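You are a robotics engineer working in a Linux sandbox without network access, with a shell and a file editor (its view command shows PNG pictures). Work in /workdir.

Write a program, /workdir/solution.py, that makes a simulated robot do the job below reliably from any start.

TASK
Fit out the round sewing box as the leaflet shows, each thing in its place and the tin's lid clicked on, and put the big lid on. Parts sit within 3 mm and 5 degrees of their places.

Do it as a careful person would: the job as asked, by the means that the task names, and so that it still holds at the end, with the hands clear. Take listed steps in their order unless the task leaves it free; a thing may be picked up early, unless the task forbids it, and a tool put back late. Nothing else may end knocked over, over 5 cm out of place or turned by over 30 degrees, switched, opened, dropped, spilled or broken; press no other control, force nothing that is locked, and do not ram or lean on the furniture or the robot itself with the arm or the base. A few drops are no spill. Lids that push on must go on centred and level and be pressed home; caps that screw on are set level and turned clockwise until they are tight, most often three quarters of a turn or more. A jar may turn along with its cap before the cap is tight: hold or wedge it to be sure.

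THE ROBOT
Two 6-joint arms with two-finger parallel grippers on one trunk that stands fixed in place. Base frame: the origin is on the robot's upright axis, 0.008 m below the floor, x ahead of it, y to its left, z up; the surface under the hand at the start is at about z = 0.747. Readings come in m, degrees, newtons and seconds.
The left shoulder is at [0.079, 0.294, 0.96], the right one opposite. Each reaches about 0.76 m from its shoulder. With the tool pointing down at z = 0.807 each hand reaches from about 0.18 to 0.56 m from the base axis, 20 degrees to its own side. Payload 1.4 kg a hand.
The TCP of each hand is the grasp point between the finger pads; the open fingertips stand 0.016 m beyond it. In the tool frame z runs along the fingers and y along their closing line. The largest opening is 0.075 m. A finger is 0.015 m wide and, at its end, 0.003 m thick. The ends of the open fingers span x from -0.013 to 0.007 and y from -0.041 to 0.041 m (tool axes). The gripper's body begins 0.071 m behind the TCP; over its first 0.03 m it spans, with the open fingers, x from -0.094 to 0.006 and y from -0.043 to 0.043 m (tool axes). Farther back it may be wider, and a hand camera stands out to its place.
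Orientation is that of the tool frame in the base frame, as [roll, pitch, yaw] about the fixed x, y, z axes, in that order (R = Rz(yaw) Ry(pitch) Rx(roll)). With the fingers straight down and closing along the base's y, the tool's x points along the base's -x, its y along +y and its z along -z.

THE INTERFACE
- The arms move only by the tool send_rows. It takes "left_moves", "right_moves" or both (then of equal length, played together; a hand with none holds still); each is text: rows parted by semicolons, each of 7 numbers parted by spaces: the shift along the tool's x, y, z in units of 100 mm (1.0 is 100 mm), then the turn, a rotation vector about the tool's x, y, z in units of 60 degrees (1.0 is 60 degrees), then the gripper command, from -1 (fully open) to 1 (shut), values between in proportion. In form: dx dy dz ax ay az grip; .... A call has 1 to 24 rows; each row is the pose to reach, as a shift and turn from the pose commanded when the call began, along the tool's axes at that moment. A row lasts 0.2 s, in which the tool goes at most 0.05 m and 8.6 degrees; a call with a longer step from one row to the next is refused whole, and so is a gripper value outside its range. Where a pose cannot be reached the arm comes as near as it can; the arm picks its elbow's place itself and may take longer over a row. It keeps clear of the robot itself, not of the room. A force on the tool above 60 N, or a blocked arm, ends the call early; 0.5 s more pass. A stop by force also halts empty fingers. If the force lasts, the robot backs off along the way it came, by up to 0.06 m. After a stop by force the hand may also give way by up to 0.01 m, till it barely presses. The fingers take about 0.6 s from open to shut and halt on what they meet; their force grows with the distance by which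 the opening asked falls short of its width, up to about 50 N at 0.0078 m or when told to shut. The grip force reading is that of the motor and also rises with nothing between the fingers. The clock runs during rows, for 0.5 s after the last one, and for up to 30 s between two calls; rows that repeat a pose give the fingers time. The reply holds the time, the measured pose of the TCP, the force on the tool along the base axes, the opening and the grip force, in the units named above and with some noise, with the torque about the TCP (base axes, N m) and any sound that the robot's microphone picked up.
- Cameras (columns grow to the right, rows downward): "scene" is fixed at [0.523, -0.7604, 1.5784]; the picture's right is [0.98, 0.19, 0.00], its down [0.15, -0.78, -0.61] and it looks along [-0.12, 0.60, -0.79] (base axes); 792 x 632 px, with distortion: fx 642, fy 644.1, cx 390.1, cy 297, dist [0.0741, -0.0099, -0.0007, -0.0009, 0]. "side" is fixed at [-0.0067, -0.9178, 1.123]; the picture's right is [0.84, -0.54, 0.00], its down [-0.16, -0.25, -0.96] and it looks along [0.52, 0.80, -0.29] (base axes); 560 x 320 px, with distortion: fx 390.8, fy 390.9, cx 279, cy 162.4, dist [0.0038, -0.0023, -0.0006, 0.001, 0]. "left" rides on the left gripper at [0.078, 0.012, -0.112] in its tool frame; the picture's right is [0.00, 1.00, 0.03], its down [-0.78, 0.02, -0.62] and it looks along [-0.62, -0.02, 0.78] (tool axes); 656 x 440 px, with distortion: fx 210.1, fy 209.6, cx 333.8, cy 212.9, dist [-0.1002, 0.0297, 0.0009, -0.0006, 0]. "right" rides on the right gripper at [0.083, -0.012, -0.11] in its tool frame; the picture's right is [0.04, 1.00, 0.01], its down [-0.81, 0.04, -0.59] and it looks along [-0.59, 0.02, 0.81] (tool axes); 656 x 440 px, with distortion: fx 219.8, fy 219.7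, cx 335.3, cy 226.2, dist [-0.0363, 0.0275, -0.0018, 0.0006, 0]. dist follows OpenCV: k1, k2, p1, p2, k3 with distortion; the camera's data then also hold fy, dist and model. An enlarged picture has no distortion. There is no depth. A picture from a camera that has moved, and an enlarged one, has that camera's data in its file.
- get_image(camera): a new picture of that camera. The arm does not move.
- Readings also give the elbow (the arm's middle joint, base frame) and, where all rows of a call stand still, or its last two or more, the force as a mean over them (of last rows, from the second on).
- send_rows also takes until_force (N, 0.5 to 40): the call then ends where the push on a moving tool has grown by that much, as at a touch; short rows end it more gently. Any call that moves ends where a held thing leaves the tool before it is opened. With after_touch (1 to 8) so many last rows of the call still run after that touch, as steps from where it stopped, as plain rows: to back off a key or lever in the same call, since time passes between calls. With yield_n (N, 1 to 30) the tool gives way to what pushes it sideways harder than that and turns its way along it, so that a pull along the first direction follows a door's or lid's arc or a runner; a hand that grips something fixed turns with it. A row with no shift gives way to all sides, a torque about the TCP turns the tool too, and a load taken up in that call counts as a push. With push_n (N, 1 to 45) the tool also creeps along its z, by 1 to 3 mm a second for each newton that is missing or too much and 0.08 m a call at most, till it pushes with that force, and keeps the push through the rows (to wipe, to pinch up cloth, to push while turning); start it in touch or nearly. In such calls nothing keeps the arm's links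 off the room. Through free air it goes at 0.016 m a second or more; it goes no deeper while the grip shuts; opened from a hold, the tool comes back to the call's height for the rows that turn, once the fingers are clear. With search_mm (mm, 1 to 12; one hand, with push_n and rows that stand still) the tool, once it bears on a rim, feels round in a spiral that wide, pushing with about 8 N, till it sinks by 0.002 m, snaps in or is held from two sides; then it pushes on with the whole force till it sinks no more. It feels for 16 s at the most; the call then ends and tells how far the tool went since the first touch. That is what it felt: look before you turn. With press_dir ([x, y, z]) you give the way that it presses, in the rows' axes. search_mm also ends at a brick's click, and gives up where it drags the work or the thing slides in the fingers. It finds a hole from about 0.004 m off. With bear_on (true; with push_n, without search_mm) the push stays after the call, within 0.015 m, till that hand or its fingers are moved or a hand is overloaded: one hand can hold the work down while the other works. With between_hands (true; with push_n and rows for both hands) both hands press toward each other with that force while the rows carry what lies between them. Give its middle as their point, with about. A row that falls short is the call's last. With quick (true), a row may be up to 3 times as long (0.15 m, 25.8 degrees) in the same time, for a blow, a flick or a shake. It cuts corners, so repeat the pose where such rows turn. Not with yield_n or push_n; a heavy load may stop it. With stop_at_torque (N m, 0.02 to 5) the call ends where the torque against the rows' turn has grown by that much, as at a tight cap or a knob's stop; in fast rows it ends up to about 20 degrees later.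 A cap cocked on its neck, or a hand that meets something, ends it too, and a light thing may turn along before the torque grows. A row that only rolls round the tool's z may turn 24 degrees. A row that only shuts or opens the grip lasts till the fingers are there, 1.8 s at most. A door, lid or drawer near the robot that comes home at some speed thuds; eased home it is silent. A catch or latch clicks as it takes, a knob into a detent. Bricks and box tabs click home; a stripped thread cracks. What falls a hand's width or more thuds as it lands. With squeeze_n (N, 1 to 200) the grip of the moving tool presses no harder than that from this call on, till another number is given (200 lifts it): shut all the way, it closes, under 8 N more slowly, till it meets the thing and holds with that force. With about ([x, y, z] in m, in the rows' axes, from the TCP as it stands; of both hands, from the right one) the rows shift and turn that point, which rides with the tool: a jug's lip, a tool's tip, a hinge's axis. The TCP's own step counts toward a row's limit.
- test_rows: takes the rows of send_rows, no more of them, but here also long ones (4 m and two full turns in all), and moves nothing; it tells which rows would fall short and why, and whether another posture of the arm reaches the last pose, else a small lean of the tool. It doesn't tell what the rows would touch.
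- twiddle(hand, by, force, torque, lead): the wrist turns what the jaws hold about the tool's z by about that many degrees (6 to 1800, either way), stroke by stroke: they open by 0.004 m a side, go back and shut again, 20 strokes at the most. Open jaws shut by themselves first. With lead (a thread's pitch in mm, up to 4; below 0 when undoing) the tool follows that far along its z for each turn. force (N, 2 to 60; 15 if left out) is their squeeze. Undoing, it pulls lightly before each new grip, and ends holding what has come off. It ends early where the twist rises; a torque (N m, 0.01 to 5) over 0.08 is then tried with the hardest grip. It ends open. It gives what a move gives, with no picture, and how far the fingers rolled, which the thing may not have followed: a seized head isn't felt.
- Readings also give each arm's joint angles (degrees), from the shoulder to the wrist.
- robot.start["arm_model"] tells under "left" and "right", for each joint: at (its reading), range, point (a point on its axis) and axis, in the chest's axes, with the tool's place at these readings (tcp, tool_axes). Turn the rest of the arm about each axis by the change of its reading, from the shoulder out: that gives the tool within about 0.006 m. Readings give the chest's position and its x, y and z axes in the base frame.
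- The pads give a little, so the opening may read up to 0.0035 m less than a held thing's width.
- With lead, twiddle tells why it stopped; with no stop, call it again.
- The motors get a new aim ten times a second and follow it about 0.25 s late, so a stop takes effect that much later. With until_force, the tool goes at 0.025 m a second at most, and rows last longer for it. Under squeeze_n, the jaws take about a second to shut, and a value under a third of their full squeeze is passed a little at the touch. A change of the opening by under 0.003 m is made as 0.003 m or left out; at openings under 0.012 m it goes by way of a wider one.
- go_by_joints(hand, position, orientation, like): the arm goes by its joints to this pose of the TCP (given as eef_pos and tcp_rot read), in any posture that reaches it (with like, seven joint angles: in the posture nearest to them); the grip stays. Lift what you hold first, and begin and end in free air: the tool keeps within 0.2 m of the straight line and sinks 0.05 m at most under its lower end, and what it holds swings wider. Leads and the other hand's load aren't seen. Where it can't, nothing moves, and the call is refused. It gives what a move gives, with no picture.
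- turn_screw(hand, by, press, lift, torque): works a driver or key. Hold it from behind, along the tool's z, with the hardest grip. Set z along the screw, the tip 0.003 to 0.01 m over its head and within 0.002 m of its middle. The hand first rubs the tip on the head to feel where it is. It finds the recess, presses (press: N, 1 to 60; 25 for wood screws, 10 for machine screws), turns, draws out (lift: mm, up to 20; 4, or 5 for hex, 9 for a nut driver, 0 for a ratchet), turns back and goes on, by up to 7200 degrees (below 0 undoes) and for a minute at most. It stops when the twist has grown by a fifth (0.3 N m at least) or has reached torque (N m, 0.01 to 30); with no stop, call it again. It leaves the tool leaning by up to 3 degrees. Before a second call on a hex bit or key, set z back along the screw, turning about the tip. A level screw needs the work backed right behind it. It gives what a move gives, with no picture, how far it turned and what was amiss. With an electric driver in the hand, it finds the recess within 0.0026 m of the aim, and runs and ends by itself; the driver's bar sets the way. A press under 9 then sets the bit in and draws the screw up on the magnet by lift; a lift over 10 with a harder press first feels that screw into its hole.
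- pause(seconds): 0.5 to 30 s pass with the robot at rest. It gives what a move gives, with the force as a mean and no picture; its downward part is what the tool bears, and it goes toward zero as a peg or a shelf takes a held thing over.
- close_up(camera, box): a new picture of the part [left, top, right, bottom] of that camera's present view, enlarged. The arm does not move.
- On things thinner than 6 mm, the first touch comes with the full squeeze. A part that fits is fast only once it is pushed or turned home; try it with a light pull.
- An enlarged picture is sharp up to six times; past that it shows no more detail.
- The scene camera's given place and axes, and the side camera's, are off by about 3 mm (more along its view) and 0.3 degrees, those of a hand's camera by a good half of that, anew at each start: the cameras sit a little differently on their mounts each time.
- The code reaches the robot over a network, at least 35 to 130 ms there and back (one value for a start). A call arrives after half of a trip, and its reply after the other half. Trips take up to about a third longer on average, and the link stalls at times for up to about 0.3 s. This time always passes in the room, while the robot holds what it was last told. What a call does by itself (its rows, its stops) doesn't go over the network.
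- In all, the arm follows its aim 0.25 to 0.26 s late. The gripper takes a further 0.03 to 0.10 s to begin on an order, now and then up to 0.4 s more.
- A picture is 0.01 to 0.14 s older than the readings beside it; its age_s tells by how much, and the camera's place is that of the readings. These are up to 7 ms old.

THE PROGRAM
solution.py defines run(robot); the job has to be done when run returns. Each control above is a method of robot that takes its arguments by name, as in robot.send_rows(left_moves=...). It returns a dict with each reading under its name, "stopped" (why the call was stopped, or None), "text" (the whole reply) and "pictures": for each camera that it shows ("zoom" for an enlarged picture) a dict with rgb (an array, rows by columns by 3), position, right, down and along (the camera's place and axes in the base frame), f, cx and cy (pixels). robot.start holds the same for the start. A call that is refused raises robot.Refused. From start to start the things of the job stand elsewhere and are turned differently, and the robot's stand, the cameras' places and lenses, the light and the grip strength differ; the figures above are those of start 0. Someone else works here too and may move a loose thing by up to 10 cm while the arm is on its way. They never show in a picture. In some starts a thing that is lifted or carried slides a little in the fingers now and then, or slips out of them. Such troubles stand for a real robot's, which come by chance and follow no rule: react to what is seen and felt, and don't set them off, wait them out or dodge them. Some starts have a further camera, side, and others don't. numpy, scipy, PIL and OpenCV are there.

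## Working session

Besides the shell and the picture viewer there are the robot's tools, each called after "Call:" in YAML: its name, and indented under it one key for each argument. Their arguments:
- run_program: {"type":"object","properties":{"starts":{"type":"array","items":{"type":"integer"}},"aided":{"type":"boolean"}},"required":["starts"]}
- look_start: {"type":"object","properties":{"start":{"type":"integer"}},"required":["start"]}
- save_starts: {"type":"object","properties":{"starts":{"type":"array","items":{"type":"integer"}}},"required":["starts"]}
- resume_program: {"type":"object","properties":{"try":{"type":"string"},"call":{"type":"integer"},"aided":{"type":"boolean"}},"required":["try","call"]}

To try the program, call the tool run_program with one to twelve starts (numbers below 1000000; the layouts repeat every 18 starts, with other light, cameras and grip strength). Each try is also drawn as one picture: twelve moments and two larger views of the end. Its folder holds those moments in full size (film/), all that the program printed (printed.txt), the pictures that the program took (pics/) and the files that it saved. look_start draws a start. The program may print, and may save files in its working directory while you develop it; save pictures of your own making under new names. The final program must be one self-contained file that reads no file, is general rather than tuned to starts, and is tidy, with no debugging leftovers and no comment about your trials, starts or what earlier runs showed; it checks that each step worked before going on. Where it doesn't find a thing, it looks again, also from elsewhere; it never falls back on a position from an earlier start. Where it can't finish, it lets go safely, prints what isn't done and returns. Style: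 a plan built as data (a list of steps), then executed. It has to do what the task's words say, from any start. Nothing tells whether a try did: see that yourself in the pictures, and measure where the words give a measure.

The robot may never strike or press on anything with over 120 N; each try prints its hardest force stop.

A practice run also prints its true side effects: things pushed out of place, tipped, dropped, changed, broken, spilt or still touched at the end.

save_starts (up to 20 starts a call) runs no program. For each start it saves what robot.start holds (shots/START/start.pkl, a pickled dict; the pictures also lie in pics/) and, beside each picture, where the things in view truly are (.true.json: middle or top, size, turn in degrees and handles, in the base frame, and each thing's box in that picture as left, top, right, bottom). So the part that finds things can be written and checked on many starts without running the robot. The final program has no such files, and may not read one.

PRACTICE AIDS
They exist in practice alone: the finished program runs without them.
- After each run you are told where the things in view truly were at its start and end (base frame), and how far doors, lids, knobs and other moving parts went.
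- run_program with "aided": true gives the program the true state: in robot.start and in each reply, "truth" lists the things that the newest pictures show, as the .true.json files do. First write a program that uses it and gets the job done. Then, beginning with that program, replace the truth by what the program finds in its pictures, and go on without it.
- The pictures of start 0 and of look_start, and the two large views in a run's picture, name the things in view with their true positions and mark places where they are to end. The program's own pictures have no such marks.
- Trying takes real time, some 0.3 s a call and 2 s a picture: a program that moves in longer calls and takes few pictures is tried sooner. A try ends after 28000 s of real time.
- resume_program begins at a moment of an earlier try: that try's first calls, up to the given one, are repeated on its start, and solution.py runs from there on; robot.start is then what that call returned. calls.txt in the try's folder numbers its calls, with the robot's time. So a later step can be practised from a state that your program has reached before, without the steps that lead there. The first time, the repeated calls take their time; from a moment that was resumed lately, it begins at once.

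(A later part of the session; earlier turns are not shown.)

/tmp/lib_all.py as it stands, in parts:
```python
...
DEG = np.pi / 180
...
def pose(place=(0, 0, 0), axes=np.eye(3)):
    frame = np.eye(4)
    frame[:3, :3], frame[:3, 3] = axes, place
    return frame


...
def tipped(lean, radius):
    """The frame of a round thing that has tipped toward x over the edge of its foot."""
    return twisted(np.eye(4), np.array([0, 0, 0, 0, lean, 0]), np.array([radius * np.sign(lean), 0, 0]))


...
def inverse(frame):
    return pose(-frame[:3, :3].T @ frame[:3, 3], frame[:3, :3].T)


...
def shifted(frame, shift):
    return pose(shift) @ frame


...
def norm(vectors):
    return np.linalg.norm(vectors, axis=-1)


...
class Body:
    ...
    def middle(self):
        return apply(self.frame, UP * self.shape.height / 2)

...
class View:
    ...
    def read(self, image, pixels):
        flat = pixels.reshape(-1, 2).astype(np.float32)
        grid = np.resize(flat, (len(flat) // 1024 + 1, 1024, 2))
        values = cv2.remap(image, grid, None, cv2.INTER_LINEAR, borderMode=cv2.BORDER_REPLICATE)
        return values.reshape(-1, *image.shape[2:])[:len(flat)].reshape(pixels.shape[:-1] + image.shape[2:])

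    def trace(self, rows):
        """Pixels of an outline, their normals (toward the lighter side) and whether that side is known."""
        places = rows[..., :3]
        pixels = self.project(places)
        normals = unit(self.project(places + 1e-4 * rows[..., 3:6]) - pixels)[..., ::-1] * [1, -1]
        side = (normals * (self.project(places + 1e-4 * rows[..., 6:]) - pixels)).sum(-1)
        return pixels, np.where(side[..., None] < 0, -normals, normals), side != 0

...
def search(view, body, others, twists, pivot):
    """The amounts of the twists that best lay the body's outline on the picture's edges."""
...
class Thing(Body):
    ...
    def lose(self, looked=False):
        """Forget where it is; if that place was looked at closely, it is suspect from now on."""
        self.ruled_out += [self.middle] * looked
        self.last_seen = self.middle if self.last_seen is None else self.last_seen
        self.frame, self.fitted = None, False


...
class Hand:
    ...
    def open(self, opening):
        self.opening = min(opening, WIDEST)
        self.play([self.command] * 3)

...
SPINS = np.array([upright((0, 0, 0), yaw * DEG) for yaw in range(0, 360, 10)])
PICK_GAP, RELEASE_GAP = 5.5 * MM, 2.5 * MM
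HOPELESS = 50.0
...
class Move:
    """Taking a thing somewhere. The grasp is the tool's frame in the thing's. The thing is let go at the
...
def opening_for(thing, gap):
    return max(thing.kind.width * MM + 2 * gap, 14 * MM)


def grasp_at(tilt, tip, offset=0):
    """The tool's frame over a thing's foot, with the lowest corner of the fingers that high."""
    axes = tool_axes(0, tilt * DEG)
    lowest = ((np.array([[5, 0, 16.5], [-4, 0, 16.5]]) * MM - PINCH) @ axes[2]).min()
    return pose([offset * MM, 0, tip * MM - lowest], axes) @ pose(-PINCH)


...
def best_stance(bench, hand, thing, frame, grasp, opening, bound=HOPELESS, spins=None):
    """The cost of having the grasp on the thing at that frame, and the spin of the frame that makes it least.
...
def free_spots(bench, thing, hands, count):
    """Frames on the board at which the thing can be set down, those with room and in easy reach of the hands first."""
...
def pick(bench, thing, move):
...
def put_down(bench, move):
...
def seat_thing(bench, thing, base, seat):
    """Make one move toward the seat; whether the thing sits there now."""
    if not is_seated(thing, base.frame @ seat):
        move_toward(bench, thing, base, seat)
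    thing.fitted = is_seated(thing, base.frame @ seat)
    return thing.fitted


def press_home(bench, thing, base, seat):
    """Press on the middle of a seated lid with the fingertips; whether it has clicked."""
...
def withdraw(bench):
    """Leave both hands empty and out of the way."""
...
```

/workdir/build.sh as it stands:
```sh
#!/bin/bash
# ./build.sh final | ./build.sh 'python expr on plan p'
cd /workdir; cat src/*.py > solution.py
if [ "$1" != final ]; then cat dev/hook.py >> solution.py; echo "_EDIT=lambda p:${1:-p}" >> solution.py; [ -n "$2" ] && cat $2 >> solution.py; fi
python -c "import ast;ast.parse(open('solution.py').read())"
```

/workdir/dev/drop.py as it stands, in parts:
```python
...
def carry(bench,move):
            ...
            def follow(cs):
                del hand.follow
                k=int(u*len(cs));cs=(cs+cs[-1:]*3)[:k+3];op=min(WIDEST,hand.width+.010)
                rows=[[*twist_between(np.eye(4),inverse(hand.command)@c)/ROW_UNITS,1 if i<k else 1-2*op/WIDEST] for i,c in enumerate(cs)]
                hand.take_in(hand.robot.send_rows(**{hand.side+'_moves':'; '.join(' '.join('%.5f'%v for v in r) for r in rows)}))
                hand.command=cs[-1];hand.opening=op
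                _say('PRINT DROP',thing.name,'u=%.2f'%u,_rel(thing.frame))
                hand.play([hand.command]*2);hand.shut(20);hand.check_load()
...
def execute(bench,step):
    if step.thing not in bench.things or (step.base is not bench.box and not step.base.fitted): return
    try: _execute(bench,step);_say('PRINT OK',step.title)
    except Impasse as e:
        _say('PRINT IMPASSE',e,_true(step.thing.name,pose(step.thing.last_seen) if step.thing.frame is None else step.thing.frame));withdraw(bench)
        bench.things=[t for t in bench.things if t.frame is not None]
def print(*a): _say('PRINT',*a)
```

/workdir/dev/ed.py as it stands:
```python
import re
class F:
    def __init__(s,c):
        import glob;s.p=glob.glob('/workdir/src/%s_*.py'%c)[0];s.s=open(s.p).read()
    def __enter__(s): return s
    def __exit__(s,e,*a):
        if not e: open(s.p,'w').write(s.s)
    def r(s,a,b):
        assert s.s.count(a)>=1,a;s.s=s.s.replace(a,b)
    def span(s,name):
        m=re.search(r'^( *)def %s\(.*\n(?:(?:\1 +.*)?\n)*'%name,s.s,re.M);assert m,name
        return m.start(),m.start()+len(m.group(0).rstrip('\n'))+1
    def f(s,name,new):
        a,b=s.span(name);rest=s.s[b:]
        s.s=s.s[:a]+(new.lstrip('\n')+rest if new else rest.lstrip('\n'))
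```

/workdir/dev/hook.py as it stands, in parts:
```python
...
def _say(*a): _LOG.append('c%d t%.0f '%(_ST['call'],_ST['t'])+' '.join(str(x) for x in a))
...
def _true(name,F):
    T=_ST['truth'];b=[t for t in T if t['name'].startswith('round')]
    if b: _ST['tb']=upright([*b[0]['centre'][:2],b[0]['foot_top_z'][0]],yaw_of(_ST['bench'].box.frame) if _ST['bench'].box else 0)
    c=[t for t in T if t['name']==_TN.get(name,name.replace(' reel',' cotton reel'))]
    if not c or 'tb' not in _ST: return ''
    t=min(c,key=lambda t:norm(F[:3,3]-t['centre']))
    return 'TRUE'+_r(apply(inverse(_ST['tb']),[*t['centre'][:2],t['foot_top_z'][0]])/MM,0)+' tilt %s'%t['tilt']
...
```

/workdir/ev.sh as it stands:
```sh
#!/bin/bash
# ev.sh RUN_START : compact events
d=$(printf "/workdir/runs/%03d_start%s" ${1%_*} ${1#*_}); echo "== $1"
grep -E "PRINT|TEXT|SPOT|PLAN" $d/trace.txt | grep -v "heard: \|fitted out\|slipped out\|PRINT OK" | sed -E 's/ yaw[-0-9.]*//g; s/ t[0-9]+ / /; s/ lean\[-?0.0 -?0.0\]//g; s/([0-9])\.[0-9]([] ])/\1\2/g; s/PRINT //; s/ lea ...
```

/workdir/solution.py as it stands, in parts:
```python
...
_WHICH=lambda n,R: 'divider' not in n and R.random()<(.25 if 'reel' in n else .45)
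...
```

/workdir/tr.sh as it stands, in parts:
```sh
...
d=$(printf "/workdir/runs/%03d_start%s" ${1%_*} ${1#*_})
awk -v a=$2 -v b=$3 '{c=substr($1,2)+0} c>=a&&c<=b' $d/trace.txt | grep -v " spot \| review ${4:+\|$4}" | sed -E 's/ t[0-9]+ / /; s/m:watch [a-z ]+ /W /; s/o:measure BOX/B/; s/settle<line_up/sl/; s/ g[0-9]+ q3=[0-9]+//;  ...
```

```bash
cd /workdir && rm -rf runs/*/pics; for s in 114 136; do ./ev.sh 17_$s | grep -v PLAN; done; for s in 128 143; do W=125 ./ev.sh 17_$s | awk '/DROP/{d=1} d'; done | grep -v "PLAN.* \[[^]]*\] to \[[^]]* 6\] [0-9]*$"
```

```text
== 17_114
c383 DROP green reel u=0.31 [40 38 80] [0 -0]
c390 SPOT green reel 1 0.3s [37 136 -0] TRUE[38 136 0] tilt 0
c444 DROP thimble u=0.16 [28 112 76] [0 -0]
c451 SPOT thimble 1 0.2s [64 152 -0] TRUE[65 152 0] tilt 0
c537 DROP pincushion u=0.06 [97 227 79] [0 0]
c544 SPOT pincushion 1 0.3s [118 292 -1] TRUE[118 293 0] tilt 0
c696 DROP big lid u=0.13 [52 -150 89] [-0 -0]
c703 SPOT big lid 1 0.5s [57 -253 1] TRUE[57 -256 0] tilt 0
== 17_136
 !the big lid isn't where it was
c653 SPOT big lid 1 0.5s [43 -245 2] TRUE[42 -248 0] tilt 0
c667 DROP big lid u=0.24 [38 -101 90] [0 -0]
c673 SPOT big lid 1 1.4s [46 -208 29] [2 -13] TRUE[46 -214 -10] tilt 13
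c384 DROP blue reel u=0.73 [45 -48 77] [0 0]
c391 SPOT blue reel 1 4.3s None
c459 SPOT blue reel 8 23.8s [20 11 32] [-16 42] TRUE[25 34 2] tilt 90
c459 PLAN blue reel left cost 5 tilt 14 from [20 11 32] [-16 42] to [-45 260 0] 0
 !the blue reel isn't where it was
c471 SPOT blue reel 1 4.7s None
c531 SPOT blue reel 4 13.5s [14 13 6] TRUE[25 34 2] tilt 90
 !no longer where it was: blue reel
 !the fingers didn't get hold of the blue reel
c560 SPOT blue reel 1 4.6s None
c564 SPOT blue reel 4 5.4s [24 51 15] [22 -52] TRUE[43 32 1] tilt 90
c564 PLAN blue reel right cost 45 tilt 46 from [24 51 15] [22 -52] to [-91 -246 3] [-5 -12] 0
 !the right hand doesn't come to its aim
c582 PLAN blue reel right cost 49 tilt 69 from [22 49 17] [25 -51] to [-74 -410 4] [17 -8] 0
 !the right hand doesn't come to its aim
c600 IMPASSE neither hand can take the blue reel to its place TRUE[30 33 1] tilt 90
 !no longer where it was: thimble
c677 DROP thimble u=0.67 [-19 77 82] [0 0]
c684 SPOT thimble 1 29.0s [-10 71 23] [-4 -46] TRUE[-11 64 1] tilt 136
c684 PLAN thimble right cost 18 tilt 98 from [-10 71 23] [-4 -46] to [-74 -427 9] [-51 24] 0
 !the right hand doesn't come to its aim
c699 PLAN thimble right cost 20 tilt 107 from [-9 72 22] [-1 -41] to [-87 -242 9] [-57 -4] 0
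 !the right hand doesn't come to its aim
c717 PLAN thimble right cost 34 tilt 106 from [-3 77 19] [-2 -41] to [-81 -371 9] [-40 41] 0
 !no longer where it was: tin lid, thimble
c727 SPOT tin lid 2 12.0s None
c727 SPOT thimble 2 50.2s None
c731 SPOT tin lid 4 15.6s None
c731 SPOT thimble 4 98.5s [-13 55 10] [4 28] TRUE[-10 62 1] tilt 131
c739 SPOT tin lid 8 26.5s None
c745 SPOT tin lid 1 0.1s [116 75 -0] TRUE[117 75 0] tilt 0
c745 PLAN thimble left cost 11 tilt 14 from [-13 55 10] [4 28] to [-151 123 0] 0
 !the fingers didn't get hold of the thimble
c768 SPOT thimble 1 25.2s None
c799 SPOT thimble 1 27.2s [-10 69 24] [0 -43] TRUE[-11 62 1] tilt 131
c799 PLAN thimble right cost 21 tilt 104 from [-10 69 24] [0 -43] to [-74 -358 9] [-56 11] 0
 !the fingers didn't get hold of the thimble
c824 SPOT thimble 1 27.0s None
c828 SPOT thimble 4 105.4s [-15 42 20] [-1 26] TRUE[-9 63 1] tilt 132
c828 PLAN thimble left cost 12 tilt 13 from [-15 42 20] [-1 26] to [-125 181 0] 0
 !no longer where it was: thimble
c834 PLAN thimble left cost 7 tilt 14 from [-11 59 6] [2 37] to [-125 181 0] 0
 !the fingers didn't get hold of the thimble
c859 SPOT thimble 1 23.8s None
c871 SPOT thimble 8 206.8s [-14 38 22] [0 34] TRUE[-11 61 1] tilt 131
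c871 PLAN thimble left cost 11 tilt 10 from [-14 38 22] [0 34] to [-117 176 0] 0
 !the thimble isn't where it was
c883 SPOT thimble 1 25.4s None
c895 SPOT thimble 8 215.6s [-190 -155 7] [-54 -14] TRUE[-11 61 1] tilt 131
c895 PLAN thimble left cost 3 tilt 49 from [-190 -155 7] [-54 -14] to [-151 122 2] [1 13] 0
c897 TEXT ["left hand out of reach, approached as far as the arm can: row 12 (row 12: the arm would meet the robot's body; sh
 !the left arm stopped: out of reach
c898 PLAN thimble left cost 3 tilt 49 from [-190 -155 7] [-54 -14] to [-151 122 2] [1 13] 0
c899 TEXT ["left hand out of reach, approached as far as the arm can: row 1 (row 1: the arm would meet the robot's body; shor
 !the left arm stopped: out of reach
c900 IMPASSE thimble 1 onto its stub didn't succeed TRUE[-11 61 1] tilt 131
 !the right hand doesn't come to its aim
 !the right hand doesn't come to its aim
c929 TEXT ['right hand out of reach, approached as far as the arm can: row 3 (row 3: the arm is stretched; short by 0.019 m a
c929 Freeing the right hand: the right arm stopped: out of reach
c930 TEXT ['right hand out of reach, approached as far as the arm can: row 1 (row 1: the arm is stretched; short by 0.01 m an
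c930 Freeing the right hand: the right arm stopped: out of reach
c931 TEXT ['right hand out of reach, approached as far as the arm can: row 2 (row 2: the arm is stretched; short by 0.015 m a
c931 Freeing the right hand: the right arm stopped: out of reach
c931 PLAN thimble right cost 5 tilt 46 from [130 -31 -0] to [-151 60 0] 0
c940 TEXT ['right hand out of reach, approached as far as the arm can: row 1 (row 1: the arm is stretched; short by 0.009 m a
 !the right arm stopped: out of reach
c941 TEXT ['right hand out of reach, approached as far as the arm can: row 3 (row 3: the arm is stretched; short by 0.009 m a
c941 Freeing the right hand: the right arm stopped: out of reach
c942 TEXT ["right hand out of reach, approached as far as the arm can: row 2 (row 2: the arm can't take that pose from this p
c942 Freeing the right hand: the right arm stopped: out of reach
c943 PLAN thimble right cost 1 tilt 46 from [143 -34 -0] to [-151 60 0] 0
c1057 DROP pincushion u=0.36 [5 101 79] [-0 -0]
c1064 SPOT pincushion 1 0.2s [53 215 0] TRUE[54 215 0] tilt 0
c1155 PLAN tin lid left cost 17 tilt 34 from [105 73 -0] to [-42 -43 26] [0 0] 8
 !the left hand doesn't come to its aim
c1164 PLAN tin lid left cost 17 tilt 34 from [105 73 -0] to [-42 -43 26] [0 0] 8
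 !the left hand doesn't come to its aim
c1173 PLAN tin lid left cost 17 tilt 34 from [105 73 -0] to [-42 -43 26] [0 0] 8
 !the left hand doesn't come to its aim
c1187 PLAN tin lid left cost 16 tilt 34 from [105 73 -0] to [-42 -43 26] [0 0] 8
 !no longer where it was: blue reel
c1196 SPOT blue reel 1 4.2s None
c1235 SPOT blue reel 1 1.6s [20 48 19] [25 -51] TRUE[29 32 1] tilt 90
c1235 PLAN tin lid left cost 14 tilt 38 from [123 67 -0] to [-42 -43 26] [0 0] 8
 !the left hand doesn't come to its aim
c1256 PLAN tin lid left cost 15 tilt 38 from [123 67 -0] to [-42 -43 26] [0 0] 8
 !the left hand doesn't come to its aim
c1275 PLAN tin lid left cost 14 tilt 38 from [123 67 -0] to [-42 -43 26] [0 0] 8
 !the left hand doesn't come to its aim
c1293 PLAN tin lid left cost 14 tilt 38 from [123 67 -0] to [-42 -43 26] [0 0] 8
 !no longer where it was: blue reel
c1302 SPOT blue reel 1 4.2s None
c1314 SPOT blue reel 8 23.0s [-39 -23 16] [-0 39] TRUE[27 34 1] tilt 90
c1314 PLAN tin lid left cost 2 tilt 42 from [141 58 -0] to [-42 -43 26] [0 0] 8
c1375 PLAN big lid right cost 0 tilt 20 from [18 -317 1] to [0 0 40] 12
c272 DROP yellow reel u=0.14 [-27 246 81] [-0 0]
c278 SPOT yellow reel 1 0.4s [-84 304 -0] TRUE[-84 305 0] tilt 0
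c334 DROP purple reel u=0.43 [46 9 81] [-0 -0]
c341 SPOT purple reel 1 1.3s [-32 32 18] [-27 48] TRUE[-40 48 3] tilt 104
c341 PLAN purple reel left cost 4 tilt 49 from [-32 32 18] [-27 48] to [-105 395 4] [-17 9] 0
c558 DROP thimble u=0.75 [-70 25 79] [-0 -0]
c565 SPOT thimble 1 24.7s [-10 90 20] [-34 -38] TRUE[-19 76 6] tilt 0
c565 PLAN thimble right cost 12 tilt 25 from [-10 90 20] [-34 -38] to [-105 -400 0] 0
 !no longer where it was: thimble
c575 SPOT thimble 1 24.4s None
c594 SPOT thimble 1 20.7s [-190 31 10] [-0 48] TRUE[-37 87 2] tilt 90
c594 PLAN thimble left cost 10 tilt 95 from [-190 31 10] [-0 48] to [27 319 9] [-57 0] 0
 !no longer where it was: thimble
c603 SPOT thimble 1 22.7s None
c615 SPOT thimble 8 164.0s [89 -11 23] [1 46] TRUE[-19 76 6] tilt 0
c615 IMPASSE neither hand can take the thimble to its place TRUE[-19 76 6] tilt 0
c694 PLAN tin lid left cost 1 tilt 27 from [124 100 -1] to [-41 -42 26] [0 -0] 8
c709 DROP tin lid u=0.56 [-32 -37 79] [0 -0]
c716 SPOT tin lid 1 7.0s [27 38 30] [-4 -56] TRUE[27 33 2] tilt 97
c716 PLAN tin lid right cost 32 tilt 35 from [27 38 30] [-4 -56] to [-90 -384 3] [0 8] 0
 !the right hand doesn't come to its aim
c729 PLAN tin lid right cost 29 tilt 26 from [27 33 31] [-4 -55] to [-89 -129 3] [-5 6] 0
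 !the right hand doesn't come to its aim
c742 PLAN tin lid right cost 22 tilt 25 from [25 29 30] [-6 -55] to [-90 -385 3] [-5 -6] 0
 !the right hand doesn't come to its aim
c754 PLAN tin lid right cost 26 tilt 26 from [26 33 30] [-3 -55] to [-89 -129 3] [-5 6] 0
 !the right hand doesn't come to its aim
c767 PLAN tin lid right cost 30 tilt 33 from [27 31 30] [-4 -55] to [-90 -384 3] [0 8] 0
 !the right hand doesn't come to its aim
c781 PLAN tin lid right cost 30 tilt 35 from [27 33 32] [-4 -56] to [-90 -384 3] [0 8] 0
 !the right hand doesn't come to its aim
c793 PLAN tin lid right cost 29 tilt 33 from [27 34 30] [-5 -55] to [-90 -384 3] [0 8] 0
 !the right hand doesn't come to its aim
 !what looks like the tin lid can't be taken
c811 SPOT tin lid 1 7.0s [27 38 30] [-7 -56] TRUE[26 34 2] tilt 97
c811 PLAN tin lid right cost 29 tilt 35 from [27 38 30] [-7 -56] to [-118 -390 3] [0 8] 0
 !the right hand doesn't come to its aim
c825 PLAN tin lid right cost 23 tilt 33 from [24 36 32] [-1 -56] to [-118 -390 3] [0 8] 0
 !the right hand doesn't come to its aim
c840 PLAN tin lid right cost 26 tilt 27 from [26 28 29] [-5 -55] to [-109 -120 3] [-5 5] 0
 !the right hand doesn't come to its aim
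c853 IMPASSE tin's lid onto the tin didn't succeed TRUE[27 34 2] tilt 98
c856 PLAN tin lid right cost 13 tilt 26 from [23 31 33] [-5 -55] to [-109 -120 3] [-5 5] 0
c869 tin's lid clicked on: the right hand doesn't come to its aim
c870 PLAN tin lid right cost 17 tilt 26 from [24 30 32] [-5 -55] to [-109 -120 3] [-5 5] 0
c881 tin's lid clicked on: the right hand doesn't come to its aim
c882 PLAN tin lid right cost 23 tilt 26 from [26 32 33] [-5 -55] to [-109 -120 3] [-5 5] 0
c895 tin's lid clicked on: the right hand doesn't come to its aim
c896 PLAN tin lid right cost 23 tilt 26 from [26 32 32] [-7 -55] to [-109 -120 3] [-5 5] 0
c908 tin's lid clicked on: the right hand doesn't come to its aim
c909 PLAN tin lid right cost 25 tilt 25 from [26 32 31] [-7 -54] to [-109 -120 3] [-5 5] 0
c920 tin's lid clicked on: the right hand doesn't come to its aim
c921 PLAN tin lid right cost 28 tilt 26 from [27 35 30] [-6 -55] to [-109 -120 3] [-5 5] 0
c932 tin's lid clicked on: the right hand doesn't come to its aim
c933 PLAN tin lid right cost 27 tilt 32 from [26 34 30] [-6 -55] to [-118 -390 3] [0 8] 0
c937 tin's lid clicked on: no longer where it was: thimble
c942 SPOT thimble 1 21.1s None
c961 SPOT thimble 1 18.4s [-211 46 1] [-3 -51] TRUE[-37 86 2] tilt 90
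c961 PLAN tin lid right cost 31 tilt 32 from [28 37 30] [-8 -56] to [-137 -394 3] [0 8] 0
c983 tin's lid clicked on: the right hand doesn't come to its aim
c984 PLAN tin lid right cost 15 tilt 41 from [24 29 32] [-16 -54] to [-137 -393 5] [0 13] 0
c998 tin's lid clicked on: the fingers didn't get hold of the tin lid
c1003 SPOT tin lid 1 6.5s None
c1007 SPOT tin lid 4 16.2s [24 28 30] [7 56] TRUE[38 33 1] tilt 90
c1007 PLAN tin lid left cost 25 tilt 52 from [24 28 30] [7 56] to [-130 146 8] [-15 -12] 0
c1025 tin's lid clicked on: the left hand doesn't come to its aim
c1026 PLAN tin lid left cost 36 tilt 40 from [24 26 26] [4 57] to [-129 147 3] [-6 -5] 0
c1042 tin's lid clicked on: the left hand doesn't come to its aim
c1043 PLAN tin lid left cost 30 tilt 39 from [26 30 30] [3 57] to [-129 147 3] [-6 -4] 0
c1054 tin's lid clicked on: the left hand doesn't come to its aim
c1055 IMPASSE tin's lid clicked on didn't succeed TRUE[27 33 1] tilt 90
c1058 PLAN big lid right cost 0 tilt 30 from [-43 -290 2] to [0 0 40] 12
```

```bash
cd /workdir && cat > dev/slides.py <<'E'
import sys,glob,re,numpy as np
for r in sys.argv[1:]:
  for d in sorted(glob.glob('/workdir/runs/%03d_start*'%int(r))):
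    L=open(d+'/trace.txt').read().split('\n');out=[];n=0;last=None;pc=None
    for l in L:
        w=l.split()
        if len(w)<4: continue
        if w[2]=='PLAN': n=0;last=None
        m=re.search(r' M .* load \[([^]]*)\] lean\[([^]]*)\]',l)
        if m: last=np.array(m[2].split(),float);ph=w[4][:8]
        m=re.match(r'(c\d+) t\d+ F(\d+) m:watch (.*?) ([\d.]+)/\d+ \[([^]]*)\] lean\[([^]]*)\] yaw\S+ d\[([^]]*)\].*tilt (\S+)',l)
        if m and m[1]!=pc and last is not None:
            pc=m[1];n+=1;dl=np.linalg.norm(np.array(m[6].split(),float)-last);dd=np.array(m[7].split(),float)
            if (dl>2.5 and float(m[8])>=3) or np.linalg.norm(dd)>3: out.append('%s %s#%d %.0fdeg %s'%(m[1],m[3][:6],n,dl,dd.round().astype(int)))
        if 'held thing left' in l: out.append(w[0]+' SLIP')
    if out: print(d.split('/')[-1].replace('start',''),'; '.join(out))
E
./py slides.py 8 9 10 12 15 16 | cut -c1-400; grep -E "^c46[0-9] " runs/009_start7/trace.txt | grep -E "TEXT|SPOT|PLAN" | cut -c1-150; grep -E "^ *46[01]\b" runs/009_start7/calls.txt | cut -c1-700
```

```text
c461 t470 TEXT ['stopped in row 5 (left hand): the held thing left the tool; the commanded pose is now the measured one'] {}
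c464 t474 PLAN purple reel right cost 1.9 tilt 34 from [-9.3 111.1 80.5] lean[-0.2 0.2] yaw3.5 to [21.9 -67.5 6.0] lean[0.0 0.0] yaw-40.0 20
460 467.6 s send_rows
461 469.7 s send_rowsTraceback (most recent call last):
  File "/workdir/dev/slides.py", line 4, in <module>
    L=open(d+'/trace.txt').read().split('\n');out=[];n=0;last=None;pc=None
      ~~~~^^^^^^^^^^^^^^^^
FileNotFoundError: [Errno 2] No such file or directory: '/workdir/runs/008_start11/trace.txt'
```

```bash
cd /workdir && ./py slides.py 9 10 12 13 15 16 17 | cut -c1-400; grep -E "^c4(6[3-9]|7.) " runs/009_start7/trace.txt | grep -o "purple.*TRUE.*" | head -1 | sed 's/.*TRUE/TRUE/'
```

```text
009_11 c439 SLIP; c439 SLIP; c458 SLIP; c458 SLIP
009_26 c171 teal d#3 2deg [-2  0  3]
009_7 c461 SLIP; c461 SLIP
010_11 c43 SLIP; c61 SLIP
010_15 c50 cream #1 0deg [1 2 2]
012_11 c537 SLIP; c558 SLIP; c678 big li#1 1deg [ 0  1 -5]
015_108 c187 SLIP
015_109 c134 teal d#1 0deg [-3  0  2]
016_119 c54 cream #1 2deg [0 2 2]
016_120 c43 SLIP; c70 cream #1 1deg [1 3 1]
016_121 c57 cream #1 3deg [0 4 0]; c121 teal d#1 0deg [-2  1  3]
016_123 c51 cream #1 1deg [1 3 2]
016_125 c492 thimbl#3 3deg [0 1 0]
017_128 c119 SLIP
TRUE[3 154 0] tilt 0
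```

```bash
cd /workdir && ./py - <<'E'
from ed import F
with F('h') as e:
    e.r('HOPELESS = 50.0','CRAMPED, HOPELESS = 14.0, 40.0')
    e.r('''            picking, found = best_stance(bench, hand, thing, under, over, opening_for(thing, PICK_GAP), best.cost, spin[None])
''','''            picking, found = best_stance(bench, hand, thing, under, over, opening_for(thing, PICK_GAP),
                                         min(best.cost, CRAMPED), spin[None])
''')
E
cat > /tmp/x.py <<'E'
def _once(b,t,base,seat):
    global move_toward
    seat_thing(b,t,base,seat);move_toward=lambda *a:None;press_home(b,t,base,seat);return True
E
./build.sh '[Step("x",_once,p[-1].thing,p[-1].base,p[-1].seat)]' /tmp/x.py
```

```text
(no output)
```

Call:
run_program:
  starts: [4]
  aided: true

```text
start 4: the program ran to its end; ended at 136 s after 99 calls; force stops 0; side effects: none; picture: runs/018_start4/film.png
truly, at the start (base frame, m): cream divider middle [0.442, 0.24, 0.77], turned 5.0 degrees; teal divider middle [0.438, 0.284, 0.771], turned 5.0 degrees; red cotton reel middle [0.444, 0.189, 0.77], turned 130.0 degrees; orange cotton reel middle [0.467, 0.03, 0.77], turned 62.0 degrees; yellow cotton reel middle [0.332, 0.153, 0.77], turned -94.0 degrees; green cotton reel middle [0.383, 0.143, 0.77], turned -174.0 degrees; blue cotton reel middle [0.474, 0.126, 0.77], turned 79.0 degrees; purple cotton reel middle [0.402, 0.038, 0.77], turned -35.0 degrees; thimble middle [0.493, 0.054, 0.763], turned 44.0 degrees; thimble middle [0.593, -0.186, 0.763], turned -133.0 degrees; pincushion middle [0.524, 0.192, 0.77], turned -180.0 degrees; button tin middle [0.525, 0.103, 0.766], turned 88.0 degrees; sewing box lid middle [0.415, -0.386, 0.772],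 turned 140.0 degrees; button tin lid middle [0.571, 0.023, 0.758], turned -47.0 degrees; round sewing box middle [0.449, -0.106, 0.778], turned -85.0 degrees; sewing project board middle [0.474, -0.104, 0.752], turned -85.0 degrees
truly, at the end (base frame, m): cream divider middle [0.442, 0.24, 0.77], turned 5.0 degrees; teal divider middle [0.438, 0.284, 0.771], turned 5.0 degrees; red cotton reel middle [0.444, 0.189, 0.77], turned 130.0 degrees; orange cotton reel middle [0.467, 0.03, 0.77], turned 62.0 degrees; yellow cotton reel middle [0.332, 0.153, 0.77], turned -94.0 degrees; green cotton reel middle [0.383, 0.143, 0.77], turned -174.0 degrees; blue cotton reel middle [0.474, 0.126, 0.77], turned 79.0 degrees; purple cotton reel middle [0.402, 0.038, 0.77], turned -35.0 degrees; thimble middle [0.493, 0.054, 0.763], turned 44.0 degrees; thimble middle [0.593, -0.186, 0.763], turned -133.0 degrees; pincushion middle [0.524, 0.192, 0.77], turned -180.0 degrees; button tin middle [0.525, 0.103, 0.766], turned 88.0 degrees; sewing box lid middle [0.449, -0.106, 0.812], turned 176.0 degrees; button tin lid middle [0.571, 0.023, 0.758], turned -47.0 degrees
The box is fitted out and closed.
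calls 99 pics 51 sim 136 real 203 cpu 27
```

```bash
cd /workdir && grep -E "press_home<|inspect big|TEXT|lower<" runs/018_start4/trace.txt | sed -E 's/ t[0-9]+ / /; s/ g[0-9]+ q3=[0-9]+//' | cut -c1-130
```

```text
c60 M r lower<put_down lag [-0.6 -1.1 1.2] F [1 0 -0] w24.6 load [0.0 -0.7 51.8] lean[-0.0 0.1] yaw30.0 
c61 M r lower<put_down lag [-1.4 -0.9 0.4] F [1 1 -0] w24.6 load [-0.8 -0.2 46.0] lean[0.0 0.1] yaw30.0 
c66 M r lower<put_down lag [-0.1 -0.9 1.4] F [-0 -0 0] w24.6 load [0.6 -0.2 42.0] lean[0.0 0.1] yaw30.0 
c67 M r lower<put_down lag [-1.1 -0.8 2.1] F [1 -1 3] w24.6 load [-0.5 -0.0 38.7] lean[0.0 0.1] yaw30.1 
c78 F182 m:inspect big lid 0.77/524 [0.1 -0.2 39.3] lean[-0.0 0.1] yaw30.0 d[0.0 -0.0 -0.7] TRUE[0 0 40] tilt 0
c78 F183 m:inspect big lid 0.77/524 [0.1 -0.3 39.3] lean[-0.1 0.1] yaw30.0 d[0.0 -0.0 -0.7] TRUE[0 0 40] tilt 0
c78 F184 m:inspect big lid 0.77/524 [0.1 -0.3 39.3] lean[-0.1 0.1] yaw30.0 d[0.0 -0.0 -0.7] TRUE[0 0 40] tilt 0
c85 M r press_home<_once lag [-0.5 -0.1 6.2] F [2 1 11] w15.6 tip [2.6 0.8 79.8] 
c86 M r press_home<_once lag [-1.0 0.0 10.1] F [-2 -1 17] w15.6 tip [2.2 1.0 78.7] 
c87 M r press_home<_once lag [-1.3 -0.3 13.9] F [-0 -1 23] w15.6 tip [2.1 0.7 77.5] 
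c88 M r press_home<_once lag [-3.1 -1.5 16.2] F [-2 -0 27] w15.6 tip [0.4 -0.3 74.9] 
c89 M r press_home<_once lag [-5.1 -2.3 17.2] F [-2 -1 30] w15.6 tip [-0.9 -0.5 70.9] 
c90 M r press_home<_once lag [-6.5 -3.1 21.4] F [-1 0 38] w15.6 tip [-0.9 -0.7 70.0] 
c91 M r press_home<_once lag [-8.1 -3.4 25.4] F [-5 -2 41] w15.6 tip [-1.2 -0.3 69.0] 
c92 M r press_home<_once lag [-9.0 -4.1 29.1] F [1 1 54] w15.6 tip [-1.5 -0.4 67.7] 
c96 F188 m:inspect big lid 0.87/257 [-0.8 0.7 40.6] lean[-0.1 0.0] yaw30.0 d[-1.0 0.8 1.3] TRUE[0 0 40] tilt 0
```

```bash
cd /workdir && cat > dev/topple.py <<'E'

_DONE=set();_mt=move_toward
def move_toward(b,t,base,seat):
    if 'rng' not in _ST: _ST['rng']=np.random.default_rng(int(abs(b.scene.given[0,3])*1e6))
    R=_ST['rng']
    if id(t) in _DONE or not _WHICH(t.name): return _mt(b,t,base,seat)
    _DONE.add(id(t));best=Move(14)
    for hand in b.hands:
        g=grasp_at(50,t.kind.tips[0]);c,spin=best_stance(b,hand,t,t.frame,g,opening_for(t,PICK_GAP),6)
        if spin is None: continue
        body=Body(t.shape,tipped(78*DEG,0));lean=shifted(body.frame,-np.r_[body.middle[:2],body.lowest])
        for spot in free_spots(b,t,[hand],8):
            c2,s2=best_stance(b,hand,t,b.board.frame@spot,lean@g,opening_for(t,RELEASE_GAP),5,SPINS[R.choice(36,8)])
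            if s2 is not None:
                c2=R.uniform(0,3)
                if c+c2<best.cost: rel=spot@s2@lean@inverse(spin);best=Move(c+c2,hand,spin@g,b.board,rel,rel)
    if not best.hand: return
    pick(b,t,best);put_down(b,best)
    _say('PRINT DROP',t.name)
    if t.frame is not None: t.lose()
_execute=execute
def execute(bench,step):
    if step.thing not in bench.things or (step.base is not bench.box and not step.base.fitted): return
    try: _execute(bench,step);_say('PRINT DONE',step.title)
    except Impasse as e:
        _say('PRINT IMPASSE',e,_true(step.thing.name,pose(step.thing.last_seen) if step.thing.frame is None else step.thing.frame));withdraw(bench)
        bench.things=[t for t in bench.things if t.frame is not None]
def print(*a): _say('PRINT',*a)
E
cat dev/topple.py > /tmp/x.py; echo "_WHICH=lambda n:True" >> /tmp/x.py; ./build.sh '[p[i] for i in (2,5,8,9,10)]' /tmp/x.py
```

```text
(no output)
```

Call:
run_program:
  starts: [0,10,17]
  aided: true

```text
start 0: the program ran to its end; ended at 1787 s after 827 calls; force stops 0; side effects: none; picture: runs/019_start0/film.png
truly, at the start (base frame, m): cream divider middle [0.386, 0.34, 0.777], turned -176.0 degrees; teal divider middle [0.405, 0.282, 0.778], turned -160.0 degrees; red cotton reel middle [0.291, 0.186, 0.777], turned -157.0 degrees; orange cotton reel middle [0.331, 0.077, 0.777], turned 163.0 degrees; yellow cotton reel middle [0.443, 0.233, 0.777], turned 156.0 degrees; purple cotton reel middle [0.27, 0.036, 0.777], turned -100.0 degrees; blue cotton reel middle [0.347, 0.198, 0.777], turned 4.0 degrees; green cotton reel middle [0.467, 0.067, 0.777], turned -111.0 degrees; thimble middle [0.302, 0.112, 0.77], turned 111.0 degrees; thimble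 middle [0.397, 0.112, 0.77], turned -28.0 degrees; pincushion middle [0.503, 0.227, 0.777], turned -107.0 degrees; button tin middle [0.481, 0.163, 0.773], turned 133.0 degrees; sewing box lid middle [0.351, -0.378, 0.779], turned 50.0 degrees; button tin lid middle [0.544, 0.058, 0.765], turned 1.0 degrees; round sewing box middle [0.391, -0.071, 0.785], turned -86.0 degrees; sewing project board middle [0.416, -0.07, 0.759], turned -86.0 degrees
truly, at the end (base frame, m): cream divider middle [0.386, 0.34, 0.777], turned -176.0 degrees; teal divider middle [0.405, 0.282, 0.778], turned -160.0 degrees; red cotton reel middle [0.409, -0.003, 0.783], turned 158.0 degrees; orange cotton reel middle [0.331, 0.077, 0.777], turned 163.0 degrees; yellow cotton reel middle [0.443, 0.233, 0.777], turned 156.0 degrees; purple cotton reel middle [0.46, -0.089, 0.783], turned 128.0 degrees; blue cotton reel middle [0.347, 0.198, 0.777], turned 4.0 degrees; green cotton reel middle [0.467, 0.067, 0.777], turned -111.0 degrees; thimble middle [0.367, 0.004, 0.776], turned 55.0 degrees; thimble middle [0.314, -0.057, 0.776], turned -22.0 degrees; pincushion middle [0.35, -0.035, 0.783], turned 26.0 degrees; button tin middle [0.481, 0.163, 0.773], turned 133.0 degrees; sewing box lid middle [0.351, -0.378, 0.779], turned 50.0 degrees; button tin lid middle [0.544, 0.058, 0.765], turned 1.0 degrees
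calls 827 pics 493 sim 1787 real 3604 cpu 1964

start 10: the program ran to its end; ended at 697 s after 617 calls; force stops 0; side effects: none; picture: runs/019_start10/film.png
truly, at the start (base frame, m): cream divider middle [0.414, 0.2, 0.773], turned -1.0 degrees; teal divider middle [0.413, 0.263, 0.773], turned -1.0 degrees; red cotton reel middle [0.376, 0.085, 0.773], turned -125.0 degrees; orange cotton reel middle [0.42, 0.116, 0.773], turned -32.0 degrees; yellow cotton reel middle [0.424, 0.022, 0.773], turned 161.0 degrees; green cotton reel middle [0.338, 0.026, 0.773], turned 100.0 degrees; blue cotton reel middle [0.307, 0.13, 0.773], turned -153.0 degrees; purple cotton reel middle [0.346, 0.154, 0.773], turned -22.0 degrees; thimble middle [0.459, 0.06, 0.766], turned 4.0 degrees; thimble middle [0.458, 0.03, 0.766], turned -17.0 degrees; pincushion middle [0.493, 0.162, 0.773], turned -80.0 degrees; button tin middle [0.529, 0.076, 0.769], turned -101.0 degrees; sewing box lid middle [0.432, -0.403, 0.775], turned -146.0 degrees; button tin lid middle [0.546, -0.005, 0.76], turned -124.0 degrees; round sewing box middle [0.381, -0.127, 0.781], turned -91.0 degrees; sewing project board middle [0.406, -0.127, 0.755], turned -91.0 degrees
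truly, at the end (base frame, m): cream divider middle [0.414, 0.2, 0.773], turned -1.0 degrees; teal divider middle [0.413, 0.263, 0.773], turned -1.0 degrees; red cotton reel middle [0.404, -0.06, 0.779], turned -134.0 degrees; orange cotton reel middle [0.42, 0.116, 0.773], turned -32.0 degrees; yellow cotton reel middle [0.424, 0.022, 0.773], turned 161.0 degrees; green cotton reel middle [0.449, -0.151, 0.779], turned 134.0 degrees; blue cotton reel middle [0.307, 0.13, 0.773], turned -153.0 degrees; purple cotton reel middle [0.346, 0.154, 0.773], turned -22.0 degrees; thimble middle [0.365, -0.051, 0.772], turned 57.0 degrees; thimble middle [0.304, -0.108, 0.772], turned -6.0 degrees; pincushion middle [0.345, -0.089, 0.779], turned 35.0 degrees; button tin middle [0.529, 0.076, 0.769], turned -101.0 degrees; sewing box lid middle [0.432, -0.403, 0.775], turned -146.0 degrees; button tin lid middle [0.546, -0.005, 0.76], turned -124.0 degrees
calls 617 pics 338 sim 697 real 1110 cpu 100

start 17: the program ran to its end; ended at 1198 s after 741 calls; force stops 0; side effects: none; picture: runs/019_start17/film.png
truly, at the start (base frame, m): cream divider middle [0.484, 0.357, 0.766], turned 5.0 degrees; teal divider middle [0.48, 0.402, 0.766], turned -159.0 degrees; red cotton reel middle [0.515, 0.302, 0.766], turned -43.0 degrees; orange cotton reel middle [0.43, 0.17, 0.766], turned -169.0 degrees; yellow cotton reel middle [0.367, 0.31, 0.766], turned 35.0 degrees; purple cotton reel middle [0.382, 0.134, 0.766], turned 103.0 degrees; blue cotton reel middle [0.354, 0.229, 0.766], turned 180.0 degrees; green cotton reel middle [0.468, 0.299, 0.766], turned -146.0 degrees; thimble middle [0.499, 0.247, 0.759], turned -98.0 degrees; thimble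 middle [0.523, 0.197, 0.759], turned 162.0 degrees; pincushion middle [0.564, 0.287, 0.766], turned 167.0 degrees; button tin middle [0.6, 0.225, 0.762], turned -142.0 degrees; sewing box lid middle [0.507, -0.259, 0.768], turned 11.0 degrees; button tin lid middle [0.601, 0.124, 0.753], turned -97.0 degrees; round sewing box middle [0.488, 0.012, 0.774], turned -85.0 degrees; sewing project board middle [0.513, 0.014, 0.748], turned -85.0 degrees
truly, at the end (base frame, m): cream divider middle [0.484, 0.357, 0.766], turned 5.0 degrees; teal divider middle [0.48, 0.402, 0.766], turned -159.0 degrees; red cotton reel middle [0.505, 0.08, 0.772], turned -146.0 degrees; orange cotton reel middle [0.43, 0.17, 0.766], turned -169.0 degrees; yellow cotton reel middle [0.367, 0.31, 0.766], turned 35.0 degrees; purple cotton reel middle [0.557, -0.005, 0.772], turned 99.0 degrees; blue cotton reel middle [0.354, 0.229, 0.766], turned 180.0 degrees; green cotton reel middle [0.468, 0.299, 0.766], turned -146.0 degrees; thimble middle [0.464, 0.087, 0.765], turned 162.0 degrees; thimble middle [0.411, 0.024, 0.765], turned -127.0 degrees; pincushion middle [0.447, 0.046, 0.772], turned -112.0 degrees; button tin middle [0.6, 0.225, 0.762], turned -142.0 degrees; sewing box lid middle [0.507, -0.259, 0.768], turned 11.0 degrees; button tin lid middle [0.601, 0.124, 0.753], turned -97.0 degrees
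calls 741 pics 430 sim 1198 real 2213 cpu 964
```

```bash
cd /workdir && rm -rf runs/*/pics; for s in 0 10 17; do W=120 ./ev.sh 19_$s | grep -v DROP | sed -E 's/ from .* to / to /' | head -45; done
```

```text
== 19_0
c70 SPOT red reel 1 4.1s [-72 -137 10] [-49 29] TRUE[-86 -130 -5] tilt 90
c70 PLAN red reel right cost 2 tilt 66 to [15 -160 3] [13 0] 0
c104 PLAN red reel right cost 0 tilt 14 to [21 67 6] 20
c140 DONE red reel onto its peg
c181 SPOT purple reel 1 1.3s [81 -158 10] [-20 -53] TRUE[76 -175 -3] tilt 90
c181 PLAN purple reel right cost 2 tilt 45 to [75 -400 3] [-4 -13] 0
c217 PLAN purple reel right cost 0 tilt 14 to [67 -21 6] 20
c258 DONE purple reel onto its peg
c303 SPOT thimble 1 15.8s None
c324 SPOT thimble 1 24.2s [27 236 9] [15 54] TRUE[32 245 -2] tilt 90
c324 PLAN thimble left cost 10 tilt 86 to [-20 209 9] [-49 28] 0
 !the thimble isn't where it was
c335 SPOT thimble 1 14.6s None
c400 SPOT thimble 8 163.2s [33 223 14] [7 29] TRUE[32 245 -2] tilt 90
c400 PLAN thimble left cost 0 tilt 5 to [-30 215 0] 0
 !no longer where it was: thimble
c406 PLAN thimble left cost 0 tilt 7 to [-30 215 0] 0
 !the thimble has slid too far in the fingers
c455 SPOT thimble 1 19.1s None
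c473 SPOT thimble 1 24.3s [-50 222 7] [55 -15] TRUE[-43 220 -2] tilt 90
c473 PLAN thimble left cost 5 tilt 66 to [30 139 2] [10 -8] 0
c508 PLAN thimble left cost 0 tilt 8 to [-19 76 6] 13
c546 DONE thimble 1 onto its stub
c588 SPOT thimble 1 15.5s None
c630 SPOT thimble 1 19.1s [91 -241 4] [0 -57] TRUE[89 -251 -2] tilt 90
c630 PLAN thimble right cost 2 tilt 59 to [15 -160 2] [13 0] 0
c671 PLAN thimble right cost 0 tilt 0 to [-76 19 6] 13
c708 DONE thimble 2 onto its stub
c749 SPOT pincushion 1 5.9s [25 214 16] [-48 -29] TRUE[9 202 -3] tilt 90
c749 PLAN pincushion left cost 1 tilt 39 to [-74 215 2] [5 6] 0
c784 PLAN pincushion left cost 0 tilt 14 to [-38 38 6] 7
c824 DONE pincushion into its ring
== 19_10
c71 SPOT red reel 1 3.3s [-114 -347 10] [10 56] TRUE[-110 -326 -4] tilt 90
c71 PLAN red reel right cost 0 tilt 60 to [-104 185 1] [4 6] 0
c109 PLAN red reel right cost 0 tilt 14 to [21 67 6] 20
c147 DONE red reel onto its peg
c184 SPOT green reel 1 1.1s [156 -388 11] [-37 -43] TRUE[145 -399 -5] tilt 90
c184 PLAN green reel right cost 1 tilt 60 to [-105 155 1] [4 6] 0
c219 PLAN green reel right cost 0 tilt 14 to [67 -21 6] 20
c257 DONE green reel onto its peg
c296 SPOT thimble 1 6.8s [-42 -392 8] [-28 -49] TRUE[-47 -402 -3] tilt 90
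c296 PLAN thimble right cost 2 tilt 61 to [-45 -399 2] [10 -8] 0
c334 PLAN thimble right cost 0 tilt 24 to [-19 76 6] 13
c377 DONE thimble 1 onto its stub
c418 SPOT thimble 1 11.4s [-20 191 9] [-52 -23] TRUE[-31 186 -4] tilt 90
c418 PLAN thimble left cost 3 tilt 63 to [-45 185 2] [10 -8] 0
c457 PLAN thimble left cost 1 tilt 24 to [-76 19 6] 13
c497 DONE thimble 2 onto its stub
c539 SPOT pincushion 1 1.1s [144 -406 20] [10 56] TRUE[148 -388 -8] tilt 90
c539 PLAN pincushion right cost 2 tilt 46 to [-75 -383 5] [4 13] 0
c578 PLAN pincushion right cost 0 tilt 14 to [-38 38 6] 7
c615 DONE pincushion into its ring
== 19_17
c70 SPOT red reel 1 6.1s [-106 373 8] [28 49] TRUE[-98 390 -6] tilt 90
c70 PLAN red reel left cost 1 tilt 60 to [0 200 1] [7 -2] 0
c109 PLAN red reel left cost 0 tilt 14 to [21 67 6] 20
c146 DONE red reel onto its peg
c186 SPOT purple reel 1 0.9s [-96 376 8] [-28 49] TRUE[-105 392 -6] tilt 90
c186 PLAN purple reel left cost 1 tilt 57 to [-45 245 1] [7 -1] 0
c221 PLAN purple reel left cost 0 tilt 27 to [67 -21 6] 20
c267 DONE purple reel onto its peg
c306 SPOT thimble 1 14.8s None
c321 SPOT thimble 1 22.2s [-106 399 9] [-19 53] TRUE[-109 409 -3] tilt 90
c321 PLAN thimble left cost 3 tilt 63 to [-104 124 3] [17 -9] 0
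c359 PLAN thimble right cost 0 tilt 24 to [-19 76 6] 13
c408 DONE thimble 1 onto its stub
c453 SPOT thimble 1 17.0s None
c525 SPOT thimble 1 17.5s [-97 -136 10] [-34 42] TRUE[-105 -129 -4] tilt 90
c525 PLAN thimble left cost 10 tilt 79 to [-95 119 9] [-49 28] 0
 !no longer where it was: thimble
c532 PLAN thimble right cost 1 tilt 39 to [-103 -400 1] [1 7] 0
c569 PLAN thimble right cost 0 tilt 8 to [-76 19 6] 13
c606 DONE thimble 2 onto its stub
c651 SPOT pincushion 1 5.3s [-72 -124 21] [-56 -9] TRUE[-91 -128 -7] tilt 90
c651 PLAN pincushion right cost 0 tilt 40 to [-89 -384 2] [1 7] 0
c685 PLAN pincushion right cost 0 tilt 14 to [-38 38 6] 7
c738 DONE pincushion into its ring
```

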